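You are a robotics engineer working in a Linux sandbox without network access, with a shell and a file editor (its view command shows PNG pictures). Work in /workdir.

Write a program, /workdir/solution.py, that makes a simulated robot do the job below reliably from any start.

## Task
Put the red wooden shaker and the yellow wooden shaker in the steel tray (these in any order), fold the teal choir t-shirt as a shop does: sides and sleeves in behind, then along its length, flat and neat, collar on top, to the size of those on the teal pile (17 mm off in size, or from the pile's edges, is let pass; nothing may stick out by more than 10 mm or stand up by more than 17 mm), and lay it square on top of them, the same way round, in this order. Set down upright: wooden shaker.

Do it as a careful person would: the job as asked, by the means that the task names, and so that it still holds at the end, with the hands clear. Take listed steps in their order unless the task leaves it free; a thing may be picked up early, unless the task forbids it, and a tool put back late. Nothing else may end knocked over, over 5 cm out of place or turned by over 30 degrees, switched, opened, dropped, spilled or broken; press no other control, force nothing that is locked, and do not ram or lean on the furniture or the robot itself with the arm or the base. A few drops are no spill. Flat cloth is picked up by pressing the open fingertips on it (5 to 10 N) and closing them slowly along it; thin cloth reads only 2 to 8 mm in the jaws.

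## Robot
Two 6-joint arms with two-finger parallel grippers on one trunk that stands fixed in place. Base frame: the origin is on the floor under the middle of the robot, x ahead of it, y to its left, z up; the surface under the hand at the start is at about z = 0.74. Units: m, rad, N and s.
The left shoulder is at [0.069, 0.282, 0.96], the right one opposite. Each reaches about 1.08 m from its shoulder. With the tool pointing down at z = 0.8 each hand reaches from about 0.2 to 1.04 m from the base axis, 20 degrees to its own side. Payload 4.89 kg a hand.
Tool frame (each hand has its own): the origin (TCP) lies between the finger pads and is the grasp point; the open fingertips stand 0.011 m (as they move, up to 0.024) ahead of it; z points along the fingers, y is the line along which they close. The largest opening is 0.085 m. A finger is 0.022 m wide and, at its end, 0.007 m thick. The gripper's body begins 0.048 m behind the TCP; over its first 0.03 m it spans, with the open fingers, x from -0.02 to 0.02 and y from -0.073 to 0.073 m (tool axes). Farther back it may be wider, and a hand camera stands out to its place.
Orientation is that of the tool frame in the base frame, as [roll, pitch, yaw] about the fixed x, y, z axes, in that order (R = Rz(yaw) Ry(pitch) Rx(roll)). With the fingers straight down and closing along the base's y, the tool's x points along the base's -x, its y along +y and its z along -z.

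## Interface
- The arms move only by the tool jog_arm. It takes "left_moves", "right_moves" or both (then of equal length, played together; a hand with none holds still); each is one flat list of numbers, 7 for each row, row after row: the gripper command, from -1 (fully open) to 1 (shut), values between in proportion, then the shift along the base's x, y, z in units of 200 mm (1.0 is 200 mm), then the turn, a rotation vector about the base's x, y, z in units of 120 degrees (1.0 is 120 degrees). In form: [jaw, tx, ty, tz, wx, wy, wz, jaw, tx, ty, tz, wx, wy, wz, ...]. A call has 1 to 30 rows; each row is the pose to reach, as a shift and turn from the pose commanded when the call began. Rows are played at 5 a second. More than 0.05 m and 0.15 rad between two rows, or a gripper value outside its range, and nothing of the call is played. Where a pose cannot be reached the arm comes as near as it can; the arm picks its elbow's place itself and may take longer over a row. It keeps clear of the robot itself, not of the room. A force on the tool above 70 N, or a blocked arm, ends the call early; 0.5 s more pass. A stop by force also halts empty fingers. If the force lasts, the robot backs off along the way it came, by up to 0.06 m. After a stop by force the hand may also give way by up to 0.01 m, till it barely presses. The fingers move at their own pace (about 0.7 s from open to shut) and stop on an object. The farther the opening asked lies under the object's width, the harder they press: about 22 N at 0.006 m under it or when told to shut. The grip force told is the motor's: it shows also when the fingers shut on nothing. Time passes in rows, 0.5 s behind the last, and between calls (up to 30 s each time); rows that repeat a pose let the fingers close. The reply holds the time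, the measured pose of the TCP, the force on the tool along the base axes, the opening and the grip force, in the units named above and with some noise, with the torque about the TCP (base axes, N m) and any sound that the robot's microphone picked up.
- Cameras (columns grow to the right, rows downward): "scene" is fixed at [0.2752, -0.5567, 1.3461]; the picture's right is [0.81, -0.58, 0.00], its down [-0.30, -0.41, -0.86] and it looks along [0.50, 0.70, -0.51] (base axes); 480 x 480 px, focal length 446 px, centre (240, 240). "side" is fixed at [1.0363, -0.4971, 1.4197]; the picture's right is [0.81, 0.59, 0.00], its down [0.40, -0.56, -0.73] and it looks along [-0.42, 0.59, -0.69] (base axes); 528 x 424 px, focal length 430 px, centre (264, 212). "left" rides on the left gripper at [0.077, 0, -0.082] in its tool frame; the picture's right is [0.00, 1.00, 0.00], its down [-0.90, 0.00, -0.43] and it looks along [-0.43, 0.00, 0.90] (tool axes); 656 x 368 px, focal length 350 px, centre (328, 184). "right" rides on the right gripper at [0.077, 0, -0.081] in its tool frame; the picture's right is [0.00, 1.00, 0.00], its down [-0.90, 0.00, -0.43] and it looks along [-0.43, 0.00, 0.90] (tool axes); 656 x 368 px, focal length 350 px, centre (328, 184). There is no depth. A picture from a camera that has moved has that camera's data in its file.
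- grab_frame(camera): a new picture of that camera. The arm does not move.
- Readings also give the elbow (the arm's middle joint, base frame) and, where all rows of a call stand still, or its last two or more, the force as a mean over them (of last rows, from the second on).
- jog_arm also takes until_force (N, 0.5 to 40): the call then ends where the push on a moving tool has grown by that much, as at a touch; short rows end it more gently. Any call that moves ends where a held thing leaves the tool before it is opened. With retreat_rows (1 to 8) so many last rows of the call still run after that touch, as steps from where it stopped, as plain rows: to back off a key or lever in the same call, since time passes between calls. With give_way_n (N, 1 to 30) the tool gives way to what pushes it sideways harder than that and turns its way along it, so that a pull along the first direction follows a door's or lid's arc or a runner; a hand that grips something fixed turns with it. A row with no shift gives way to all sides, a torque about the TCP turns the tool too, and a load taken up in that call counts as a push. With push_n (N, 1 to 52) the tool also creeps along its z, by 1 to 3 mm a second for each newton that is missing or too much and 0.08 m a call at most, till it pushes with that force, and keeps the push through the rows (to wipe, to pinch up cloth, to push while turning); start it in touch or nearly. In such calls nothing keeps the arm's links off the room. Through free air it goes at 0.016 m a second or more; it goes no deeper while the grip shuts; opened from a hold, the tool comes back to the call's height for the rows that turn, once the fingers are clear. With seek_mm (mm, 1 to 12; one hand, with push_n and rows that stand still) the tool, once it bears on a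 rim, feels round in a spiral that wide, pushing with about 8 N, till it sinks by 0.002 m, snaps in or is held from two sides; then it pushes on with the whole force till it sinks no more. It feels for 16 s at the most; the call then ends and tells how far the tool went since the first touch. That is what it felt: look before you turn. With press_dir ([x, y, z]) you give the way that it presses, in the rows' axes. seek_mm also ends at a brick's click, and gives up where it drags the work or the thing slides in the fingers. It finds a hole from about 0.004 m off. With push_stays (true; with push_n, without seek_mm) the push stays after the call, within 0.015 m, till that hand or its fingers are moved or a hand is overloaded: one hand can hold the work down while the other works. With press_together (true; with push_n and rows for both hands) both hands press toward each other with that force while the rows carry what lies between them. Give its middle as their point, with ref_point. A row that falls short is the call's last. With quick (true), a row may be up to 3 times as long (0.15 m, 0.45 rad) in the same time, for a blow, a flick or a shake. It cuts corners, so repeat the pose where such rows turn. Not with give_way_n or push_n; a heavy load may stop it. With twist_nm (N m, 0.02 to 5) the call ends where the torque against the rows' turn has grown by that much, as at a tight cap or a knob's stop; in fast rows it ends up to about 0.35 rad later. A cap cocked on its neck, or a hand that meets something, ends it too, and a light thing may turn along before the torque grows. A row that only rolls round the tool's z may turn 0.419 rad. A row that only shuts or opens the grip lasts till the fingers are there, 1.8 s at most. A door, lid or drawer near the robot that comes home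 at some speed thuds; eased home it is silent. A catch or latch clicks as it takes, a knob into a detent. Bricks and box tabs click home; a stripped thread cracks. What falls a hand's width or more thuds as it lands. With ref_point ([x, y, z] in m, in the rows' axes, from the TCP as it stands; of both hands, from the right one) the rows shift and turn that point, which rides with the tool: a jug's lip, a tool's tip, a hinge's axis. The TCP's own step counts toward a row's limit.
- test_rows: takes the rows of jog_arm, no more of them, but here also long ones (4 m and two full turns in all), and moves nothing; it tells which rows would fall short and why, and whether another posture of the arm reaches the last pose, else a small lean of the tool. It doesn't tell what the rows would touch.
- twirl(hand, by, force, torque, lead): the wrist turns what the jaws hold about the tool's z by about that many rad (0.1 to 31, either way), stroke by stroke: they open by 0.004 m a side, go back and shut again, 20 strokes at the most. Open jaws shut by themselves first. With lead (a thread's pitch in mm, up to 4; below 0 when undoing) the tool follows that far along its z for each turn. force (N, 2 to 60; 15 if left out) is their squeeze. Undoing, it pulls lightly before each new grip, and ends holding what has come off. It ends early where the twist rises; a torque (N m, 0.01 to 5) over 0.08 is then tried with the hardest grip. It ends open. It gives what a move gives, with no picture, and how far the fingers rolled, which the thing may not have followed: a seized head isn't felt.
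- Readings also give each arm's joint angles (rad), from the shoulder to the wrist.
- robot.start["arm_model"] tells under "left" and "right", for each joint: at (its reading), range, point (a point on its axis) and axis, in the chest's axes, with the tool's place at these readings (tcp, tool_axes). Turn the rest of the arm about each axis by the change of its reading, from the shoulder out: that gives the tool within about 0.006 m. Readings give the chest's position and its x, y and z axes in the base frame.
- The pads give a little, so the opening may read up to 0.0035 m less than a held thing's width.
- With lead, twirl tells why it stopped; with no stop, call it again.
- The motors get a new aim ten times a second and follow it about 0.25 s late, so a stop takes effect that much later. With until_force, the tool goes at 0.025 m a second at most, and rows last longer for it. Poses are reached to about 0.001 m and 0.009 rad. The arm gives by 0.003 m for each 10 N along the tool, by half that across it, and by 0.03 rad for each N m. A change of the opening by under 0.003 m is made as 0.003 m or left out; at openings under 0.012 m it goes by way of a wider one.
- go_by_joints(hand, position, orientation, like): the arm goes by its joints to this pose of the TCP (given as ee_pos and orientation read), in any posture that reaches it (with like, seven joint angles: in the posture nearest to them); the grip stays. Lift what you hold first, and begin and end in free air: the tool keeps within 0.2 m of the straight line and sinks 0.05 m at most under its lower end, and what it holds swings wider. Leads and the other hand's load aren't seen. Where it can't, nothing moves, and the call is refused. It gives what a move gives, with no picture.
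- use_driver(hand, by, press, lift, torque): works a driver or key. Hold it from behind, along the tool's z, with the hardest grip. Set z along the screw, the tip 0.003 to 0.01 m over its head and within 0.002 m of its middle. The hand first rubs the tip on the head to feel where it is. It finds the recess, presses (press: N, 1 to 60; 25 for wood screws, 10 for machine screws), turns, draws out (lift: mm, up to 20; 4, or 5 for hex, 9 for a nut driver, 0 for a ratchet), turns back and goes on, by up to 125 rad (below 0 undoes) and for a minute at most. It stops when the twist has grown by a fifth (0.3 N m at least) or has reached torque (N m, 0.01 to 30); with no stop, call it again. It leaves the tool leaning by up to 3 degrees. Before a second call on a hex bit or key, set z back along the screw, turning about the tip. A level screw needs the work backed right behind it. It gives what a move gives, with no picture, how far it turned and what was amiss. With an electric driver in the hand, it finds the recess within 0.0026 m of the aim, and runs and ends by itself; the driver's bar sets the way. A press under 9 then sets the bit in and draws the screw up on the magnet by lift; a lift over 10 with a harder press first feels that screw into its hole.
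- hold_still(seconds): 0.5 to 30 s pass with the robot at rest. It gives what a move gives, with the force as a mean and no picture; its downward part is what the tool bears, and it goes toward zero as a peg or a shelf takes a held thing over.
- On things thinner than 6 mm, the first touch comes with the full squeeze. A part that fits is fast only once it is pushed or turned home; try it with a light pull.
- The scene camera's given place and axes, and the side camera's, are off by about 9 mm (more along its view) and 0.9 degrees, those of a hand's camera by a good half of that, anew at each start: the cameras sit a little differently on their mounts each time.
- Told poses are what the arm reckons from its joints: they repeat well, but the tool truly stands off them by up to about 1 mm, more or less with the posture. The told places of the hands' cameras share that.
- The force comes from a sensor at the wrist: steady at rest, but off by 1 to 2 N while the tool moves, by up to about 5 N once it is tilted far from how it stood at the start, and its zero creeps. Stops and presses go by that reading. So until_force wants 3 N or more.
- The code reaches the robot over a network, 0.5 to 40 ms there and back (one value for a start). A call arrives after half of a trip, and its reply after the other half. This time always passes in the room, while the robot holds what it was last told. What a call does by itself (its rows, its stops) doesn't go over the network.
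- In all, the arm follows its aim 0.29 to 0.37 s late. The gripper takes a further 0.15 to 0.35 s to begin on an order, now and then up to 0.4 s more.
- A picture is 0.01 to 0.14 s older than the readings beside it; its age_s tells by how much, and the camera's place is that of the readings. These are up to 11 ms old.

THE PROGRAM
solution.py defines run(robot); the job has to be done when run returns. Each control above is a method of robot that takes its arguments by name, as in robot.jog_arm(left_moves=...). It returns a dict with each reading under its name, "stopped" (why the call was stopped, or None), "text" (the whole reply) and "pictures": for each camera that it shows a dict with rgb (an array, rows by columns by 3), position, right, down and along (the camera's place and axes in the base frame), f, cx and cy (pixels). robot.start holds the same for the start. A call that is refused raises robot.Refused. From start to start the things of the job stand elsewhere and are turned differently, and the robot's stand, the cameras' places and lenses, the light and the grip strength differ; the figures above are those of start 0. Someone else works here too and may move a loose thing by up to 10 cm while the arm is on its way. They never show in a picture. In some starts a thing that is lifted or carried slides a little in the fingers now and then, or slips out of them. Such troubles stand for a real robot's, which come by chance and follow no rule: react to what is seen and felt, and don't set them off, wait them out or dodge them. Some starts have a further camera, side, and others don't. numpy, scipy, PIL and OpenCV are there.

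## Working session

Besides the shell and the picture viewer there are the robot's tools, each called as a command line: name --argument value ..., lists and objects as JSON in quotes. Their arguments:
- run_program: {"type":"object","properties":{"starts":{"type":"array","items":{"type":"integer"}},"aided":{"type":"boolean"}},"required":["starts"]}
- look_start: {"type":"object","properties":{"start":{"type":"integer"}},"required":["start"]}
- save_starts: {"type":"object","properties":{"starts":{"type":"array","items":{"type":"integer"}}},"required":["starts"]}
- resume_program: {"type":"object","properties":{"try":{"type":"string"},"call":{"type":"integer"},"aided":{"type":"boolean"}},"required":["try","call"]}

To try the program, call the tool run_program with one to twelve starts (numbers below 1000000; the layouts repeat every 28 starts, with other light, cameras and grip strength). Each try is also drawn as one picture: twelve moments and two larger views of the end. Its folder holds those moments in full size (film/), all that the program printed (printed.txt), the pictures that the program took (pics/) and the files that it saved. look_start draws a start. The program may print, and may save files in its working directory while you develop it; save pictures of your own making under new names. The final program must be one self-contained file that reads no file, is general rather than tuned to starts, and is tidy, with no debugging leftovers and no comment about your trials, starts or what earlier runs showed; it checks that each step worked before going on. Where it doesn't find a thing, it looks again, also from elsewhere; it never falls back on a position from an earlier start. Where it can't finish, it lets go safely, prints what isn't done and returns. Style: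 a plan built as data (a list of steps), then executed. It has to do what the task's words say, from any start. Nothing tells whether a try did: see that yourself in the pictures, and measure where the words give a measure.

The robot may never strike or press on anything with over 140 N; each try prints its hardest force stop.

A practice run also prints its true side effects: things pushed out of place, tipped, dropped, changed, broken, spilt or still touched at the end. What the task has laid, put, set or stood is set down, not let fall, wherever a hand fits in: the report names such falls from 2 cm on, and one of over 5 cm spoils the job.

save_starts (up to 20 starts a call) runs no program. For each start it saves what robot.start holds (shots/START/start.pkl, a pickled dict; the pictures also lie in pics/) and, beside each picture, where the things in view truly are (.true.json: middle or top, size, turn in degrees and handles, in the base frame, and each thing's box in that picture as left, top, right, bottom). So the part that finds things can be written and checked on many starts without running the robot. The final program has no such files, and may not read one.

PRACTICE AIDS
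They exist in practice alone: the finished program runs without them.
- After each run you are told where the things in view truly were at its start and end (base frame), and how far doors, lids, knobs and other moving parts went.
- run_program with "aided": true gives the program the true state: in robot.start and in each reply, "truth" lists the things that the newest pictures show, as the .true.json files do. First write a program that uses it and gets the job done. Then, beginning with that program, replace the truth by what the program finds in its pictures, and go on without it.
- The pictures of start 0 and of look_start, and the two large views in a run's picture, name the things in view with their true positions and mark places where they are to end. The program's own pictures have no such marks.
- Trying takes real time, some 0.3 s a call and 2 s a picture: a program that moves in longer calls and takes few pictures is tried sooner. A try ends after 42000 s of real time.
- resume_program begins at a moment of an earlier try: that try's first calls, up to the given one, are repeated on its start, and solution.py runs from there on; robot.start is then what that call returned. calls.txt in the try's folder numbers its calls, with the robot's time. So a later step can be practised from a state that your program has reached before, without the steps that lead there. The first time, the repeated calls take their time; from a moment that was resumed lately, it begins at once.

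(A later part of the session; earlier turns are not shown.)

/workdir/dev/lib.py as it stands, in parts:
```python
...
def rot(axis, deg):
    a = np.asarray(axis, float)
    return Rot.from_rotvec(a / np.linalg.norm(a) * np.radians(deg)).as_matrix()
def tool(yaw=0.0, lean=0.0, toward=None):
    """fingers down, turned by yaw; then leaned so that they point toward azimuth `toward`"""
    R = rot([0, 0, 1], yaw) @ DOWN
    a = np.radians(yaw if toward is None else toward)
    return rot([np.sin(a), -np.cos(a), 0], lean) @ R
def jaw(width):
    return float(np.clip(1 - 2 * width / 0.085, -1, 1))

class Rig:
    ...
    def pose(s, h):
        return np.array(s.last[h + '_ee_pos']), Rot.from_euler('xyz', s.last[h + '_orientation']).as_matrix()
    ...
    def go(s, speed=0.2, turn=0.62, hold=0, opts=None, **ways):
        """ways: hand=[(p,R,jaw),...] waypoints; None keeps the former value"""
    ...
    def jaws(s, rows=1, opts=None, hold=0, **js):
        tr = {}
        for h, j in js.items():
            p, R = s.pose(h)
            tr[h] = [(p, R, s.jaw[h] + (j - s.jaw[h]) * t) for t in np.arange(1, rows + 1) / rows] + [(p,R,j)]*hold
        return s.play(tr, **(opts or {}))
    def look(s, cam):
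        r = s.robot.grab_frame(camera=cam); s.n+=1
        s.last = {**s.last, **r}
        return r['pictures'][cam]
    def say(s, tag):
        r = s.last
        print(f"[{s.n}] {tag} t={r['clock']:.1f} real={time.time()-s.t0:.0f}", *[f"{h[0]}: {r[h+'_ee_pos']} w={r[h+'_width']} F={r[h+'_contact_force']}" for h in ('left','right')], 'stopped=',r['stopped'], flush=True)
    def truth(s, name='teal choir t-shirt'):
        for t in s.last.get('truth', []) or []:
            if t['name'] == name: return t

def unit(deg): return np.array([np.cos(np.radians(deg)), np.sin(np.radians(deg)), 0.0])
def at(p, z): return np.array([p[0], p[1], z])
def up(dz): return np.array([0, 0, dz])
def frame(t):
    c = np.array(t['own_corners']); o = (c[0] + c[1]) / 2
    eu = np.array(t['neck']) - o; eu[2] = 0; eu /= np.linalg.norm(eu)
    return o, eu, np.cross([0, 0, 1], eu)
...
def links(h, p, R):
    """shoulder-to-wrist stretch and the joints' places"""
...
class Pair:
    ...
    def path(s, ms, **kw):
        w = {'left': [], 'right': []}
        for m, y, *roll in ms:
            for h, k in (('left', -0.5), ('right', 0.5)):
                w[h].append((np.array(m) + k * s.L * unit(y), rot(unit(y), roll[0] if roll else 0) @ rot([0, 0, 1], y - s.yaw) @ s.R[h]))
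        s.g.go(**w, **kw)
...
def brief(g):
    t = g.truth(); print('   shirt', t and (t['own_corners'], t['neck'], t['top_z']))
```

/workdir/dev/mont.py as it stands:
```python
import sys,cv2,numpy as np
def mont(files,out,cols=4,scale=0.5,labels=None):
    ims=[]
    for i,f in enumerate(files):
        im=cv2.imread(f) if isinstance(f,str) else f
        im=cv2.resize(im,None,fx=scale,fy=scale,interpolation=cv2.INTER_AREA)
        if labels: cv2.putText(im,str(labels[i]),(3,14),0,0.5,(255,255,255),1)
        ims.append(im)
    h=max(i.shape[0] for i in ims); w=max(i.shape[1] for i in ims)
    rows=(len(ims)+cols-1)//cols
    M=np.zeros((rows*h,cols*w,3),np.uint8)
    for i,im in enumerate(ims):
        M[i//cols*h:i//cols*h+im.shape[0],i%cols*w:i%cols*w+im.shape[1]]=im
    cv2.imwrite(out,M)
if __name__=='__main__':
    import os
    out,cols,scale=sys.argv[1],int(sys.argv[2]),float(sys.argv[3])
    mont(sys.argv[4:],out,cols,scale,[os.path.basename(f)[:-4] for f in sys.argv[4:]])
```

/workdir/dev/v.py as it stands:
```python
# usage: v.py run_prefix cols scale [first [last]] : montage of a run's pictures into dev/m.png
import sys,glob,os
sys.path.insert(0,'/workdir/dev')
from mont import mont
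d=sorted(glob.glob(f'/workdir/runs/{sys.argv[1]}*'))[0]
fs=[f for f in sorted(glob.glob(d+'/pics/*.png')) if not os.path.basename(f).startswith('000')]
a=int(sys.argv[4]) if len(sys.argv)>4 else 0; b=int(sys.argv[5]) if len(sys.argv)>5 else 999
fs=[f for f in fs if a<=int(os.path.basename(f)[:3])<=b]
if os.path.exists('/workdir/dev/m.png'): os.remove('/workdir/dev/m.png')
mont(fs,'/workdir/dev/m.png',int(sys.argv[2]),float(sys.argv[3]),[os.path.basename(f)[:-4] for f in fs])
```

resume_program --try "010_start0" --call 62 --aided true

```text
start 0: the program ran to its end; ended at 134 s after 17 calls; force stops 0; side effects: none; picture: runs/011_start0/film.png
truly, at the start (base frame, m): wooden shaker middle [0.663, 0.058, 0.77], turned -112.0 degrees; choir tray top [0.825, 0.125, 0.744], turned -78.0 degrees; wooden shaker middle [0.667, 0.221, 0.77], turned -91.0 degrees; teal choir t-shirt middle [0.882, -0.23, 0.742], its own corners (two of the hem, then the upper outer ends) [[0.65, -0.064, 0.742], [0.651, -0.397, 0.742], [0.997, -0.482, 0.743], [0.996, 0.022, 0.743]], the middle of its top edge [1.085, -0.23, 0.742], 100% lying open; steel tray middle [0.825, 0.125, 0.755], turned -78.0 degrees
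truly, at the end (base frame, m): wooden shaker middle [0.833, 0.092, 0.774], turned -108.0 degrees; wooden shaker middle [0.818, 0.157, 0.774], turned -91.0 degrees; teal choir t-shirt middle [0.882, -0.653, 0.795], its own corners (two of the hem, then the upper outer ends) [[0.988, -0.627, 0.789], [0.959, -0.739, 0.785], [0.942, -0.648, 0.791], [0.929, -0.69, 0.788]], the middle of its top edge [0.981, -0.683, 0.785], 27% lying open; steel tray middle [0.825, 0.125, 0.755], turned -78.0 degrees; folded teal t-shirt middle [0.898, -0.655, 0.771], turned -106.0 degrees; folded teal t-shirt middle [0.897, -0.651, 0.75], turned -109.0 degrees
01, 0.9302] w=0.0852 F=[0.4, 0.3, 1.6] r: [0.9556, -0.5105, 0.7707] w=0.0091 F=[-0.6, 1.8, 6.6] stopped= None
   shirt ([[1.062, -0.418, 0.748], [1.044, -0.534, 0.746], [1.02, -0.44, 0.75], [1.004, -0.481, 0.745]], [1.06, -0.465, 0.745], 0.78)
[5] up t=126.4 real=152 l: [0.72, -0.0007, 0.93] w=0.0852 F=[0.9, -0.2, 1.8] r: [0.9533, -0.5127, 0.8563] w=0.0089 F=[-1.8, -1.0, -0.5] stopped= None
   shirt ([[1.051, -0.443, 0.751], [1.016, -0.538, 0.789], [1.01, -0.461, 0.766], [0.998, -0.491, 0.793]], [1.046, -0.486, 0.775], 0.865)
[9] mid t=128.3 real=212 l: [0.7199, -0.0003, 0.9302] w=0.0852 F=[0.1, -0.9, 1.3] r: [0.9038, -0.6345, 0.8698] w=0.0089 F=[-1.8, -0.8, -0.2] stopped= None
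   shirt ([[1.005, -0.564, 0.758], [0.967, -0.656, 0.802], [0.963, -0.572, 0.785], [0.952, -0.605, 0.811]], [0.999, -0.605, 0.793], 0.878)
[12] there t=130.4 real=291 l: [0.7199, -0.0001, 0.9301] w=0.0852 F=[0.2, -0.1, 0.9] r: [0.8742, -0.7358, 0.8151] w=0.0089 F=[-1.6, 0.1, 0.5] stopped= None
   shirt ([[0.988, -0.628, 0.789], [0.958, -0.738, 0.784], [0.941, -0.649, 0.791], [0.929, -0.69, 0.788]], [0.98, -0.684, 0.787], 0.824)
[16] done t=133.9 real=369 l: [0.7201, 0.0002, 0.9299] w=0.0852 F=[0.8, 0.3, 1.0] r: [0.8023, -0.6265, 1.0196] w=0.0852 F=[0.2, -0.3, -0.1] stopped= None
   shirt ([[0.988, -0.627, 0.789], [0.959, -0.739, 0.785], [0.942, -0.648, 0.791], [0.929, -0.69, 0.788]], [0.981, -0.683, 0.785], 0.823)
[{'name': 'wooden shaker', 'centre': [0.833, 0.092, 0.774], 'size': [0.042, 0.042, 0.06], 'yaw': -108.0, 'tilt': 0, 'foot_top_z': [0.744, 0.804]}, {'name': 'wooden shaker', 'centre': [0.818, 0.157, 0.774], 'size': [0.042, 0.042, 0.06], 'yaw': -91.0, 'tilt': 0, 'foot_top_z': [0.744, 0.804]}, {'name': 'teal choir t-shirt', 'centre': [0.882, -0.653, 0.795], 'corners': [[0.95, -0.775, 0.806], [0.993, -0.571, 0.779], [0.806, -0.545, 0.81], [0.795, -0.713, 0.786]], 'top_z': 0.823, 'own_corners': [[0.988, -0.627, 0.789], [0.959, -0.739, 0.785], [0.942, -0.648, 0.791], [0.929, -0.69, 0.788]], 'lies_open': 0.27, 'neck': [0.981, -0.683, 0.785]}, {'name': 'steel tray', 'centre': [0.825, 0.125, 0.755], 'size': [0.15, 0.13, 0.03], 'yaw': -78.0, 'tilt': 0, 'foot_top_z': [0.74, 0.77]}, {'name': 'folded teal t-shirt', 'centre': [0.898, -0.655, 0.771], 'size': [0.189, 0.229, 0.021], 'yaw': -106.0, 'tilt': 0, 'foot_top_z': [0.761, 0.782]}, {'name': 'folded teal t-shirt', 'centre': [0.897, -0.651, 0.75], 'size': [0.189, 0.229, 0.021], 'yaw': -109.0, 'tilt': 0, 'foot_top_z': [0.738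, 0.762]}]
```

```bash
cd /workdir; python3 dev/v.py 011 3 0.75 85
```

```text
(no output)
```

View /workdir/dev/m.png

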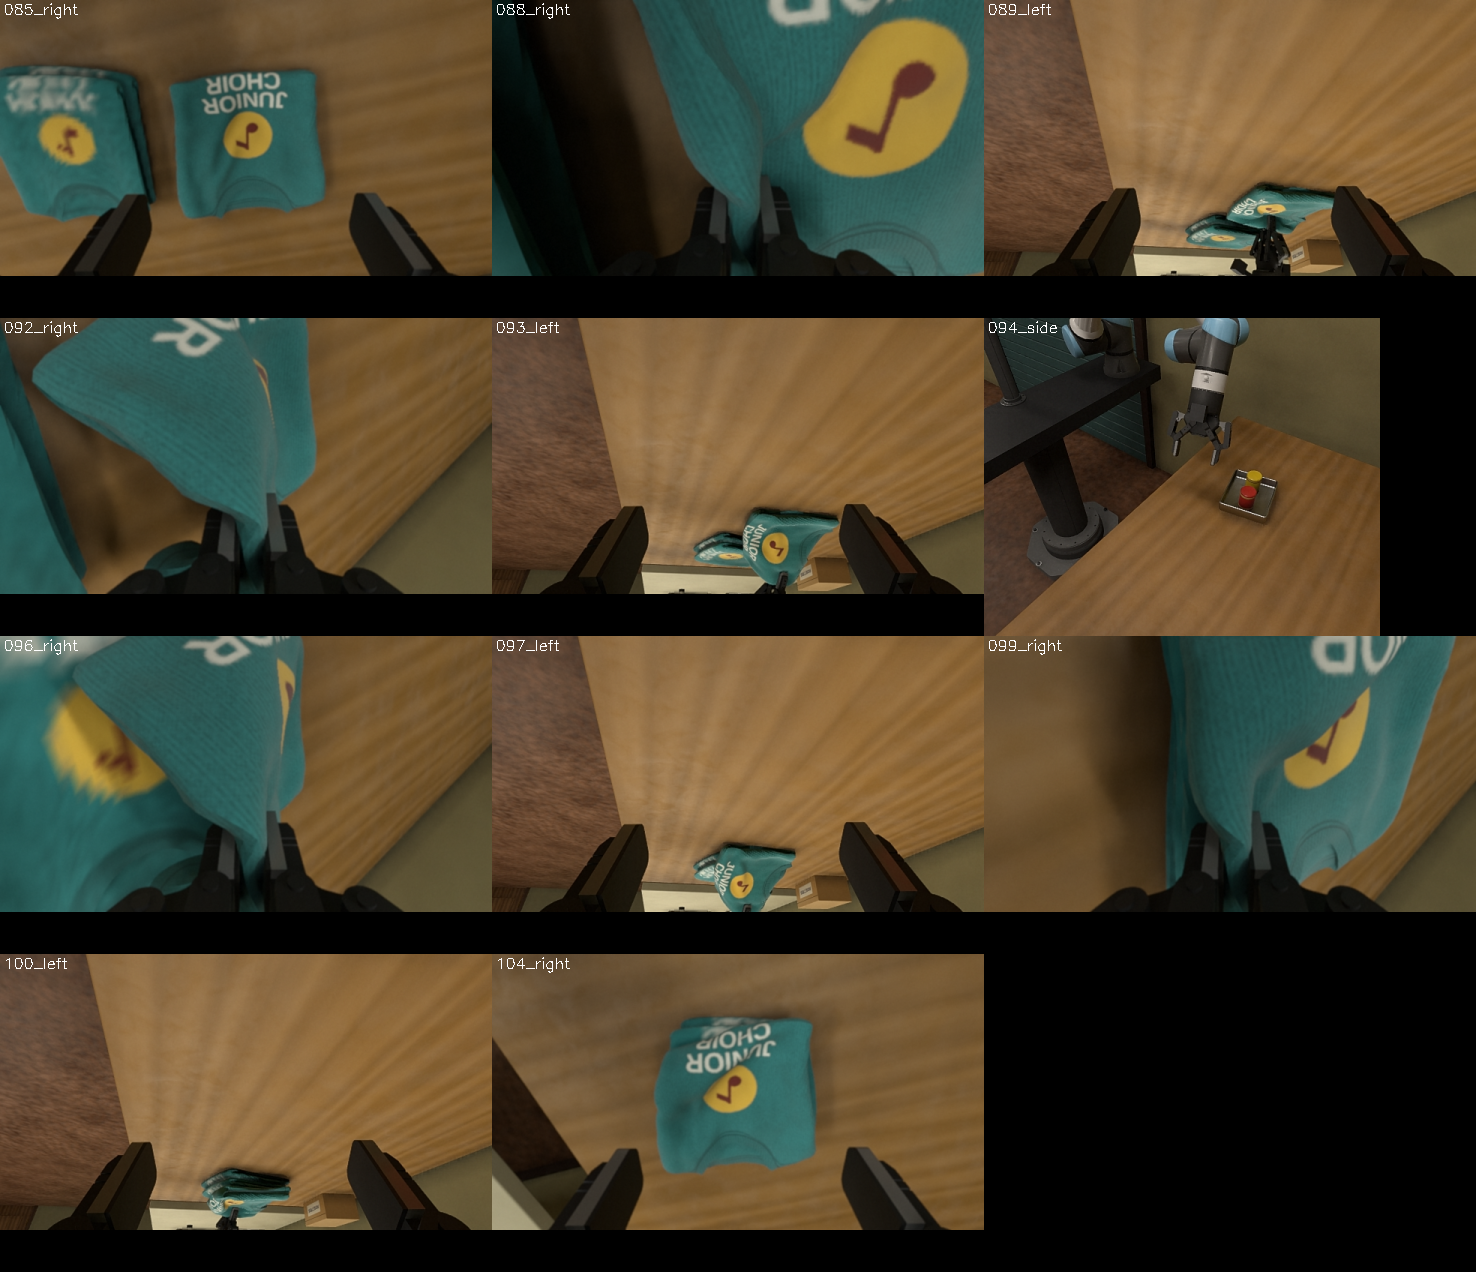

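View /workdir/runs/011_start0/film.png

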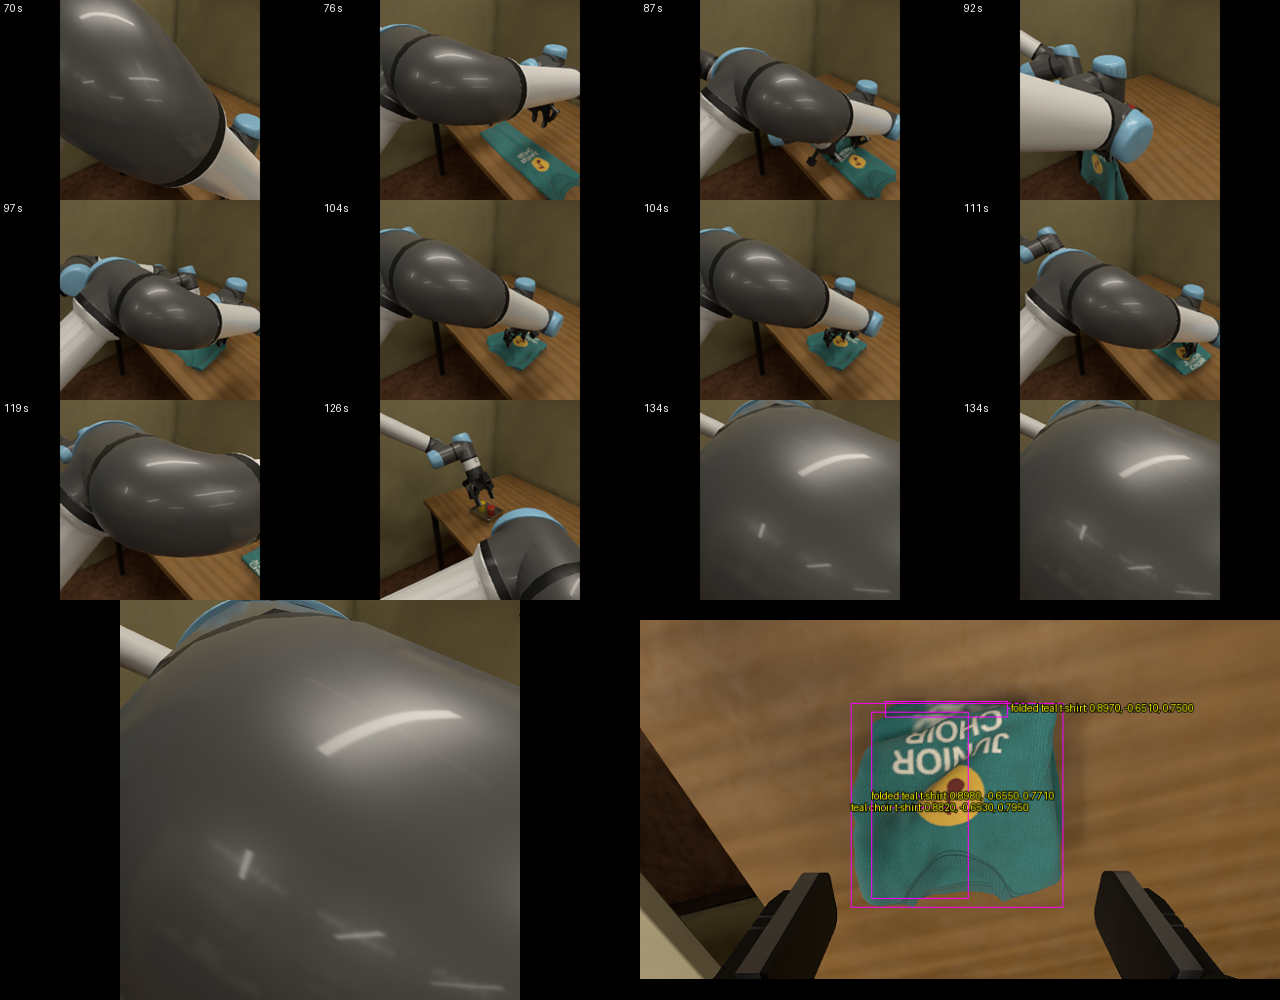

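```bash
cd /workdir; python3 dev/o.py 011:104:0.795:0.89:-0.65:0.17 011:85:0.78:0.89:-0.65:0.17; cat runs/011*/calls.txt | tail -20
```

```text
60 115.0 s grab_frame
61 118.9 s jog_arm
62 118.9 s grab_frame
63 121.3 s jog_arm
64 125.0 s jog_arm
65 125.0 s grab_frame
66 125.0 s grab_frame
67 126.4 s jog_arm
68 126.4 s grab_frame
69 126.5 s grab_frame
70 126.5 s grab_frame
71 128.3 s jog_arm
72 128.3 s grab_frame
73 128.3 s grab_frame
74 130.4 s jog_arm
75 130.4 s grab_frame
76 130.4 s grab_frame
77 131.7 s jog_arm
78 133.9 s jog_arm
79 133.9 s grab_frame
```

View /workdir/dev/m.png

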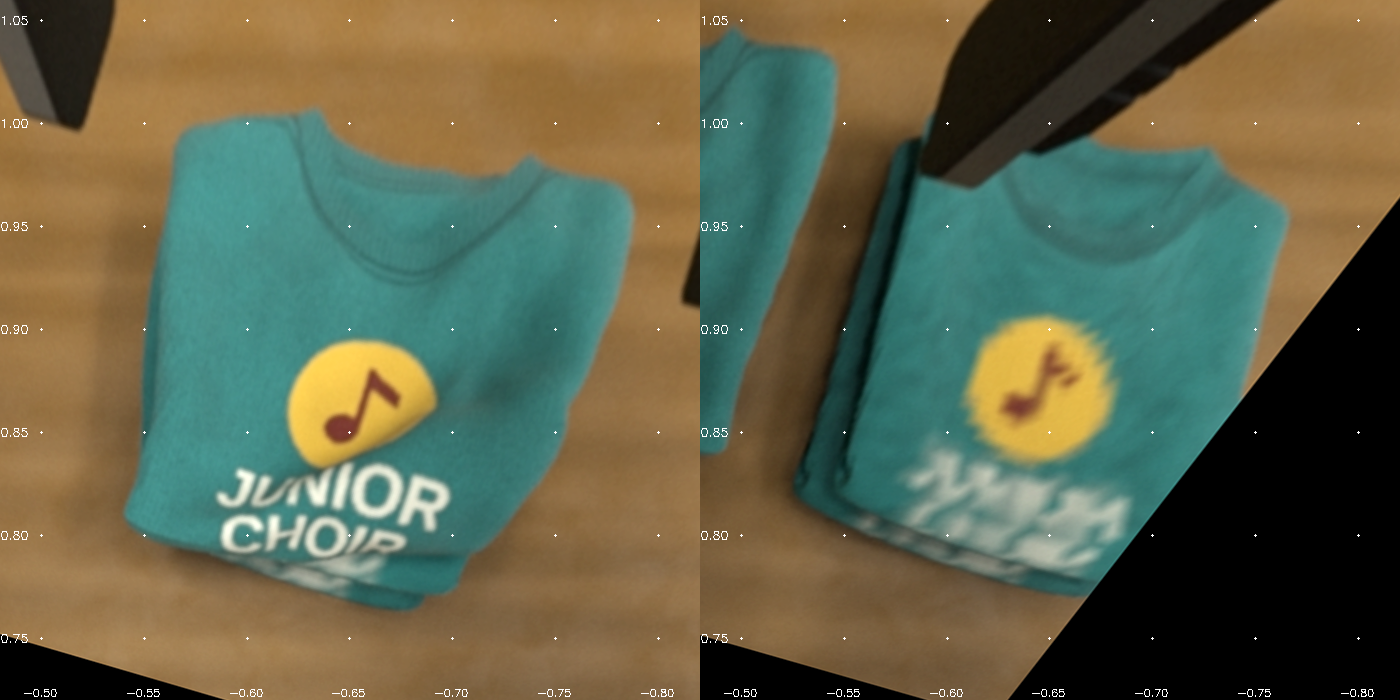

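```bash
cd /workdir; cat > dev/e8.py <<'E'
def run(robot):
    g = Rig(robot); g.jaw['right'] = 1.0
    C = np.array([0.898, -0.654, 0.782]); y = -16; e = unit(y); n = unit(y + 90)
    p = g.pose('right')[0]; R2 = tool(y, 45, y + 90); C = C + 0.012 * e
    g.go(right=[(at(p - 0.02 * n, 0.85), R2), (at(C + 0.06 * n, 0.85),), (at(C + 0.035 * n, 0.808),)], speed=0.12); g.say('on'); g.look('right'); g.look('left'); brief(g)
    q = C - 0.08 * n
    g.go(right=[(at(q, 0.808),)], speed=0.10); g.say('there'); g.look('right'); g.look('left'); brief(g)
    g.jaws(right=jaw(0.03))
    g.go(right=[(at(q - 0.03 * n, 0.84),), (at(C - 0.1 * e, 1.02), tool(y), jaw(0.085))])
    g.say('done'); g.look('right'); print(g.truth())
E
cat dev/lib.py dev/e8.py > solution.py
```

```text
(no output)
```

resume_program --try "011_start0" --call 64 --aided true

```text
start 0: the program ran to its end; ended at 132 s after 8 calls; force stops 0; side effects: choir pile was pushed out of place; picture: runs/012_start0/film.png
truly, at the start (base frame, m): wooden shaker middle [0.663, 0.058, 0.77], turned -112.0 degrees; choir tray top [0.825, 0.125, 0.744], turned -78.0 degrees; wooden shaker middle [0.667, 0.221, 0.77], turned -91.0 degrees; teal choir t-shirt middle [0.882, -0.23, 0.742], its own corners (two of the hem, then the upper outer ends) [[0.65, -0.064, 0.742], [0.651, -0.397, 0.742], [0.997, -0.482, 0.743], [0.996, 0.022, 0.743]], the middle of its top edge [1.085, -0.23, 0.742], 100% lying open; steel tray middle [0.825, 0.125, 0.755], turned -78.0 degrees
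truly, at the end (base frame, m): wooden shaker middle [0.833, 0.092, 0.774], turned -108.0 degrees; choir tray top [0.825, 0.125, 0.744], turned -78.0 degrees; wooden shaker middle [0.818, 0.157, 0.774], turned -91.0 degrees; teal choir t-shirt middle [0.893, -0.652, 0.779], its own corners (two of the hem, then the upper outer ends) [[0.993, -0.628, 0.748], [0.977, -0.731, 0.789], [0.952, -0.649, 0.765], [0.945, -0.678, 0.791]], the middle of its top edge [0.994, -0.674, 0.779], 24% lying open; folded teal t-shirt middle [0.874, -0.74, 0.771], turned -109.0 degrees; folded teal t-shirt middle [0.872, -0.733, 0.75], turned -111.0 degrees; steel tray middle [0.825, 0.125, 0.755], turned -78.0 degrees; workshop stock box middle [1.247, -0.811, 0.78], turned -87.0 degrees
[1] on t=128.0 real=63 l: [0.7198, -0.0001, 0.9301] w=0.0852 F=[0.0, -0.1, 1.5] r: [0.9185, -0.624, 0.8055] w=0.0091 F=[-2.0, 2.0, 4.4] stopped= None
   shirt ([[1.025, -0.524, 0.748], [1.005, -0.621, 0.787], [0.981, -0.544, 0.757], [0.971, -0.573, 0.783]], [1.022, -0.569, 0.776], 0.819)
REACH right 0.816
[4] there t=129.9 real=107 l: [0.7199, -0.0002, 0.9301] w=0.0852 F=[0.2, 0.3, 1.7] r: [0.8873, -0.7346, 0.8069] w=0.0089 F=[-1.0, 0.4, 2.4] stopped= None
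   shirt ([[0.992, -0.627, 0.752], [0.976, -0.733, 0.789], [0.952, -0.647, 0.775], [0.941, -0.682, 0.79]], [0.992, -0.676, 0.784], 0.822)
REACH right 0.816
REACH right 0.828
SHORT right ['clock: 132.0', 'right hand out of reach, approached as far as the arm can: row 1 (row 1: joint 3 at its end (1 is at the shoulder); short by 0.009 m and 0.0 rad)', "right joints allow a turn about the tool's z of: [3.491, -2.443]"]
```

```bash
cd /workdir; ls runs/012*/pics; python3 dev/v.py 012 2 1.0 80
```

```text
091_right.json
091_right.png
092_left.json
092_left.png
094_right.json
094_right.png
095_left.json
095_left.png
```

View /workdir/dev/m.png

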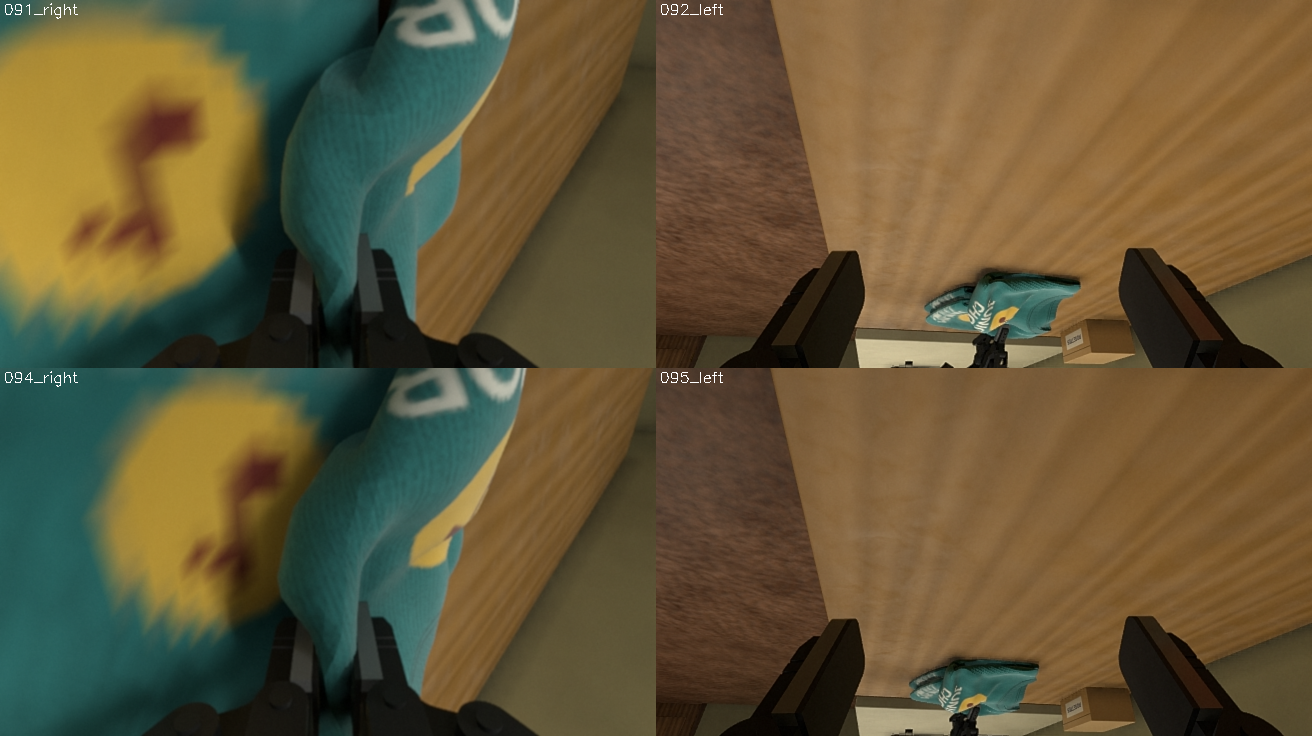

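```bash
cd /workdir; cat > dev/e9.py <<'E'
def run(robot):
    g = Rig(robot); g.jaw['right'] = 1.0
    C = np.array([0.898, -0.654, 0.782]); y = -16; e = unit(y); n = unit(y + 90)
    q = g.pose('right')[0]
    g.go(right=[(q + a * e - b * n + up(0.002),) for a, b in [(0.035, 0.003), (-0.025, 0.006), (0.025, 0.008), (-0.012, 0.01), (0.008, 0.01)]], speed=0.12); g.say('there'); g.look('right'); g.look('left'); brief(g)
    g.jaws(right=jaw(0.03))
    g.go(right=[(at(q - 0.02 * n, 0.85),), (at(C - 0.1 * e, 1.02), tool(y), jaw(0.085))])
    g.say('done'); g.look('right'); print(g.truth())
E
cat dev/lib.py dev/e9.py > solution.py
```

```text
(no output)
```

resume_program --try "011_start0" --call 74 --aided true

```text
start 0: the program ran to its end; ended at 131 s after 1 calls; force stops 0; side effects: choir tee is still touched; picture: runs/013_start0/film.png
truly, at the start (base frame, m): wooden shaker middle [0.663, 0.058, 0.77], turned -112.0 degrees; choir tray top [0.825, 0.125, 0.744], turned -78.0 degrees; wooden shaker middle [0.667, 0.221, 0.77], turned -91.0 degrees; teal choir t-shirt middle [0.882, -0.23, 0.742], its own corners (two of the hem, then the upper outer ends) [[0.65, -0.064, 0.742], [0.651, -0.397, 0.742], [0.997, -0.482, 0.743], [0.996, 0.022, 0.743]], the middle of its top edge [1.085, -0.23, 0.742], 100% lying open; steel tray middle [0.825, 0.125, 0.755], turned -78.0 degrees
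truly, at the end (base frame, m): wooden shaker middle [0.833, 0.092, 0.774], turned -108.0 degrees; choir tray top [0.825, 0.125, 0.744], turned -78.0 degrees; wooden shaker middle [0.818, 0.157, 0.774], turned -91.0 degrees; teal choir t-shirt middle [0.892, -0.663, 0.795], its own corners (two of the hem, then the upper outer ends) [[0.994, -0.624, 0.789], [0.966, -0.739, 0.783], [0.951, -0.651, 0.791], [0.943, -0.694, 0.788]], the middle of its top edge [0.993, -0.681, 0.783], 27% lying open; folded teal t-shirt middle [0.898, -0.655, 0.771], turned -106.0 degrees; folded teal t-shirt middle [0.897, -0.651, 0.75], turned -109.0 degrees; steel tray middle [0.825, 0.125, 0.755], turned -78.0 degrees; workshop stock box middle [1.247, -0.811, 0.78], turned -87.0 degrees
REACH right 0.83
SHORT right ['clock: 131.5', 'right hand out of reach, approached as far as the arm can: row 2 (row 2: joint 3 at its end (1 is at the shoulder); short by 0.012 m and 0.0 rad)', "right joints allow a turn about the tool's z of: [3.491, -2.618]"]
```

```bash
cd /workdir; ls runs/013*/pics; n=$(ls runs/013*/pics/*right.png | tail -1 | xargs basename | cut -c1-3); python3 dev/o.py 013:$n:0.795:0.89:-0.65:0.17
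```

```text
ls: cannot access 'runs/013*/pics': No such file or directory
ls: cannot access 'runs/013*/pics/*right.png': No such file or directory
basename: missing operand
Try 'basename --help' for more information.
Traceback (most recent call last):
  File "/workdir/dev/o.py", line 9, in <module>
    p=loadpic(glob.glob(f'/workdir/runs/{r}*/pics/{int(n):03d}_*.png')[0])
                                                   ~~~^^^
ValueError: invalid literal for int() with base 10: ''
```

View /workdir/dev/m.png

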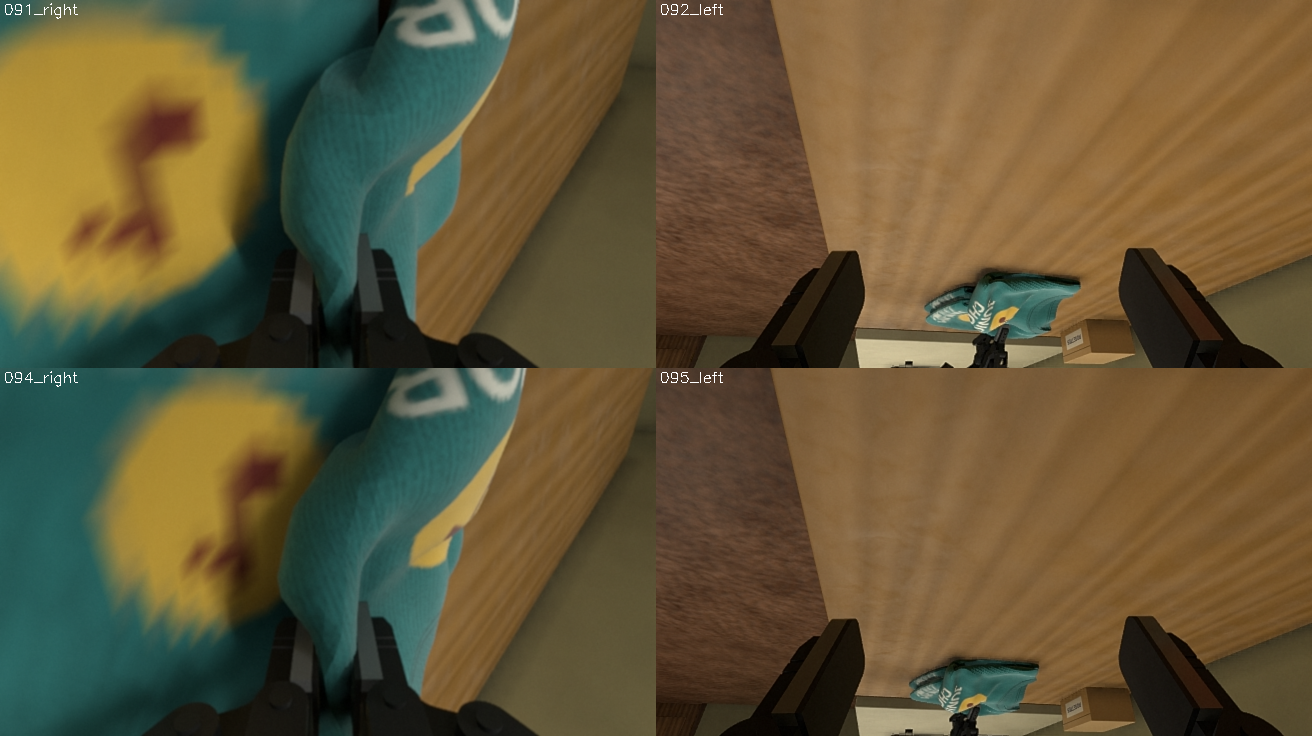

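```bash
cd /workdir; cat >> dev/lib.py <<'E'
def reach(h, p, R, limit=0.803, tip=0.02):
    """leans the tool outward about its fingertips, as little as needed"""
    if links(h, p, R)[0] <= limit: return p, R
    t = p + tip * R[:, 2]; d = t - [0.06, -0.42 if h == 'right' else 0.42, 0]; ax = [d[1], -d[0], 0]
    lo, hi = 0.0, 45.0
    for _ in range(10):
        a = (lo + hi) / 2; Q = rot(ax, a) @ R
        lo, hi = (a, hi) if links(h, t - tip * Q[:, 2], Q)[0] > limit else (lo, a)
    Q = rot(ax, hi) @ R
    return t - tip * Q[:, 2], Q
_play2 = Rig.play
def play2(s, tracks, **kw):
    return _play2(s, {h: [(*reach(h, p, R), j) for p, R, j in t] for h, t in tracks.items()}, **kw)
Rig.play = play2
E
python3 - <<'E'
import sys; sys.path.insert(0,'dev')
from lib import *
for x in (0.9,0.93,0.96,1.0,1.04,1.08):
    p,R=reach('right',np.array([x+0.06,-0.42,0.765]),tool(0)); print(x,p.round(3),np.degrees(np.arccos(-R[2,2])).round(1),R[:,2].round(2))
E
cat dev/lib.py dev/e9.py > solution.py
```

```text
0.9 [ 0.96  -0.42   0.765] 0.0 [ 0.  0. -1.]
0.93 [ 0.989 -0.42   0.765] 4.0 [ 0.07  0.   -1.  ]
0.96 [ 1.016 -0.42   0.765] 10.9 [ 0.19  0.   -0.98]
1.0 [ 1.053 -0.42   0.764] 20.9 [ 0.36  0.   -0.93]
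1.04 [ 1.089 -0.42   0.762] 33.6 [ 0.55  0.   -0.83]
1.08 [ 1.126 -0.42   0.759] 45.0 [ 0.71  0.   -0.71]
```

resume_program --try "011_start0" --call 74 --aided true

```text
start 0: the program ran to its end; ended at 137 s after 6 calls; force stops 0; side effects: none; picture: runs/014_start0/film.png
truly, at the start (base frame, m): wooden shaker middle [0.663, 0.058, 0.77], turned -112.0 degrees; choir tray top [0.825, 0.125, 0.744], turned -78.0 degrees; wooden shaker middle [0.667, 0.221, 0.77], turned -91.0 degrees; teal choir t-shirt middle [0.882, -0.23, 0.742], its own corners (two of the hem, then the upper outer ends) [[0.65, -0.064, 0.742], [0.651, -0.397, 0.742], [0.997, -0.482, 0.743], [0.996, 0.022, 0.743]], the middle of its top edge [1.085, -0.23, 0.742], 100% lying open; steel tray middle [0.825, 0.125, 0.755], turned -78.0 degrees
truly, at the end (base frame, m): wooden shaker middle [0.833, 0.092, 0.774], turned -108.0 degrees; wooden shaker middle [0.818, 0.157, 0.774], turned -91.0 degrees; teal choir t-shirt middle [0.88, -0.669, 0.793], its own corners (two of the hem, then the upper outer ends) [[0.987, -0.638, 0.789], [0.963, -0.753, 0.786], [0.941, -0.66, 0.791], [0.93, -0.703, 0.787]], the middle of its top edge [0.982, -0.693, 0.785], 29% lying open; steel tray middle [0.825, 0.125, 0.755], turned -78.0 degrees; folded teal t-shirt middle [0.898, -0.655, 0.771], turned -106.0 degrees; folded teal t-shirt middle [0.897, -0.651, 0.75], turned -109.0 degrees
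[1] there t=133.3 real=61 l: [0.7198, -0.0003, 0.9301] w=0.0852 F=[0.5, -0.7, 1.4] r: [0.8796, -0.7474, 0.8176] w=0.0089 F=[-2.1, -0.8, 0.2] stopped= None
   shirt ([[0.987, -0.638, 0.789], [0.965, -0.752, 0.787], [0.941, -0.659, 0.791], [0.931, -0.703, 0.787]], [0.983, -0.692, 0.784], 0.826)
[5] done t=136.9 real=124 l: [0.7199, 0.0, 0.93] w=0.0852 F=[0.6, -0.7, 1.2] r: [0.8017, -0.6264, 1.0201] w=0.0852 F=[0.0, 0.2, -0.4] stopped= None
{'name': 'teal choir t-shirt', 'centre': [0.88, -0.669, 0.793], 'corners': [[0.955, -0.788, 0.804], [0.989, -0.579, 0.785], [0.799, -0.563, 0.809], [0.779, -0.744, 0.789]], 'top_z': 0.813, 'own_corners': [[0.987, -0.638, 0.789], [0.963, -0.753, 0.786], [0.941, -0.66, 0.791], [0.93, -0.703, 0.787]], 'lies_open': 0.29, 'neck': [0.982, -0.693, 0.785]}
```

```bash
cd /workdir; rm -f dev/m.png; ls runs/014*/pics; n=$(ls runs/014*/pics/*right.png | tail -1 | xargs basename | cut -c1-3); python3 dev/o.py 014:$n:0.795:0.89:-0.65:0.17
```

```text
103_right.json
103_right.png
104_left.json
104_left.png
108_right.json
108_right.png
```

View /workdir/dev/m.png

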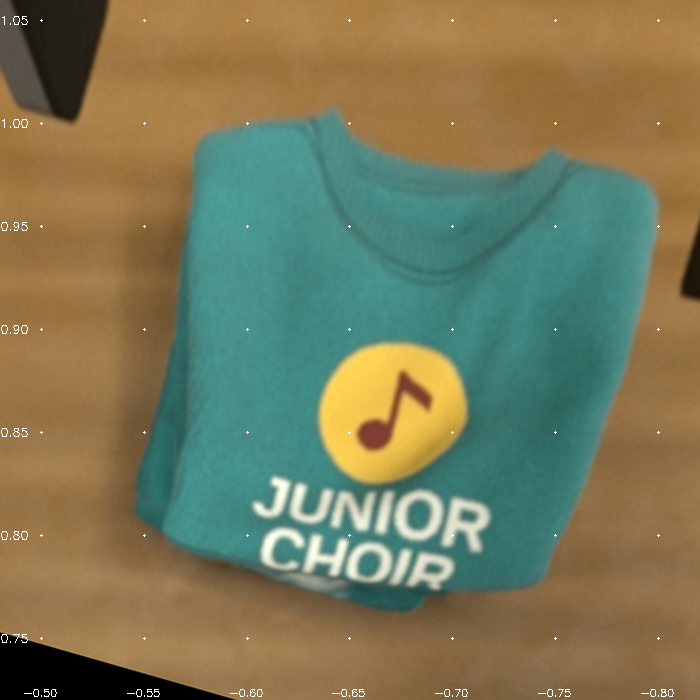

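```bash
cd /workdir
cat > dev/survey.py <<'E'
def run(robot):
    g = Rig(robot); log = {}
    def look(cam, tag):
        p = g.look(cam); log[tag] = dict(pic=p, truth=g.last['truth'], pose=g.pose(cam))
    o, eu, ev = frame(g.truth()); L = o + 0.303 * eu; sy = L[1]
    g.go(right=([o[0] + 0.03, sy, 1.13], tool(0)), left=([0.64, sy + 0.40, 1.05], tool(0)), speed=0.24, turn=0.7)
    look('right', 'shirt'); look('left', 'tray')
    g.go(right=(at(L + [-0.1, -0.08, 0], 0.98), tool(60)), left=([0.66, sy + 0.55, 1.0], tool(-30)), speed=0.24, turn=0.7); look('right', 'cal1'); look('left', 'tray2')
    g.go(right=[(at(L + [-0.1, 0.0, 0], 0.97), tool(0)), (at(L + [-0.1, 0.04, 0], 0.96), tool(-80))], speed=0.24, turn=0.7); look('right', 'cal2')
    g.go(right=([0.80, sy - 0.2, 1.04], tool(0)), speed=0.24, turn=0.7); look('right', 'cal3')
    g.go(right=([0.77, sy - 0.42, 1.02], tool(0)), speed=0.24, turn=0.7); look('right', 'pile')
    pickle.dump(log, open('survey.pkl', 'wb'))
E
cat dev/lib.py dev/survey.py > solution.py
```

```text
(no output)
```

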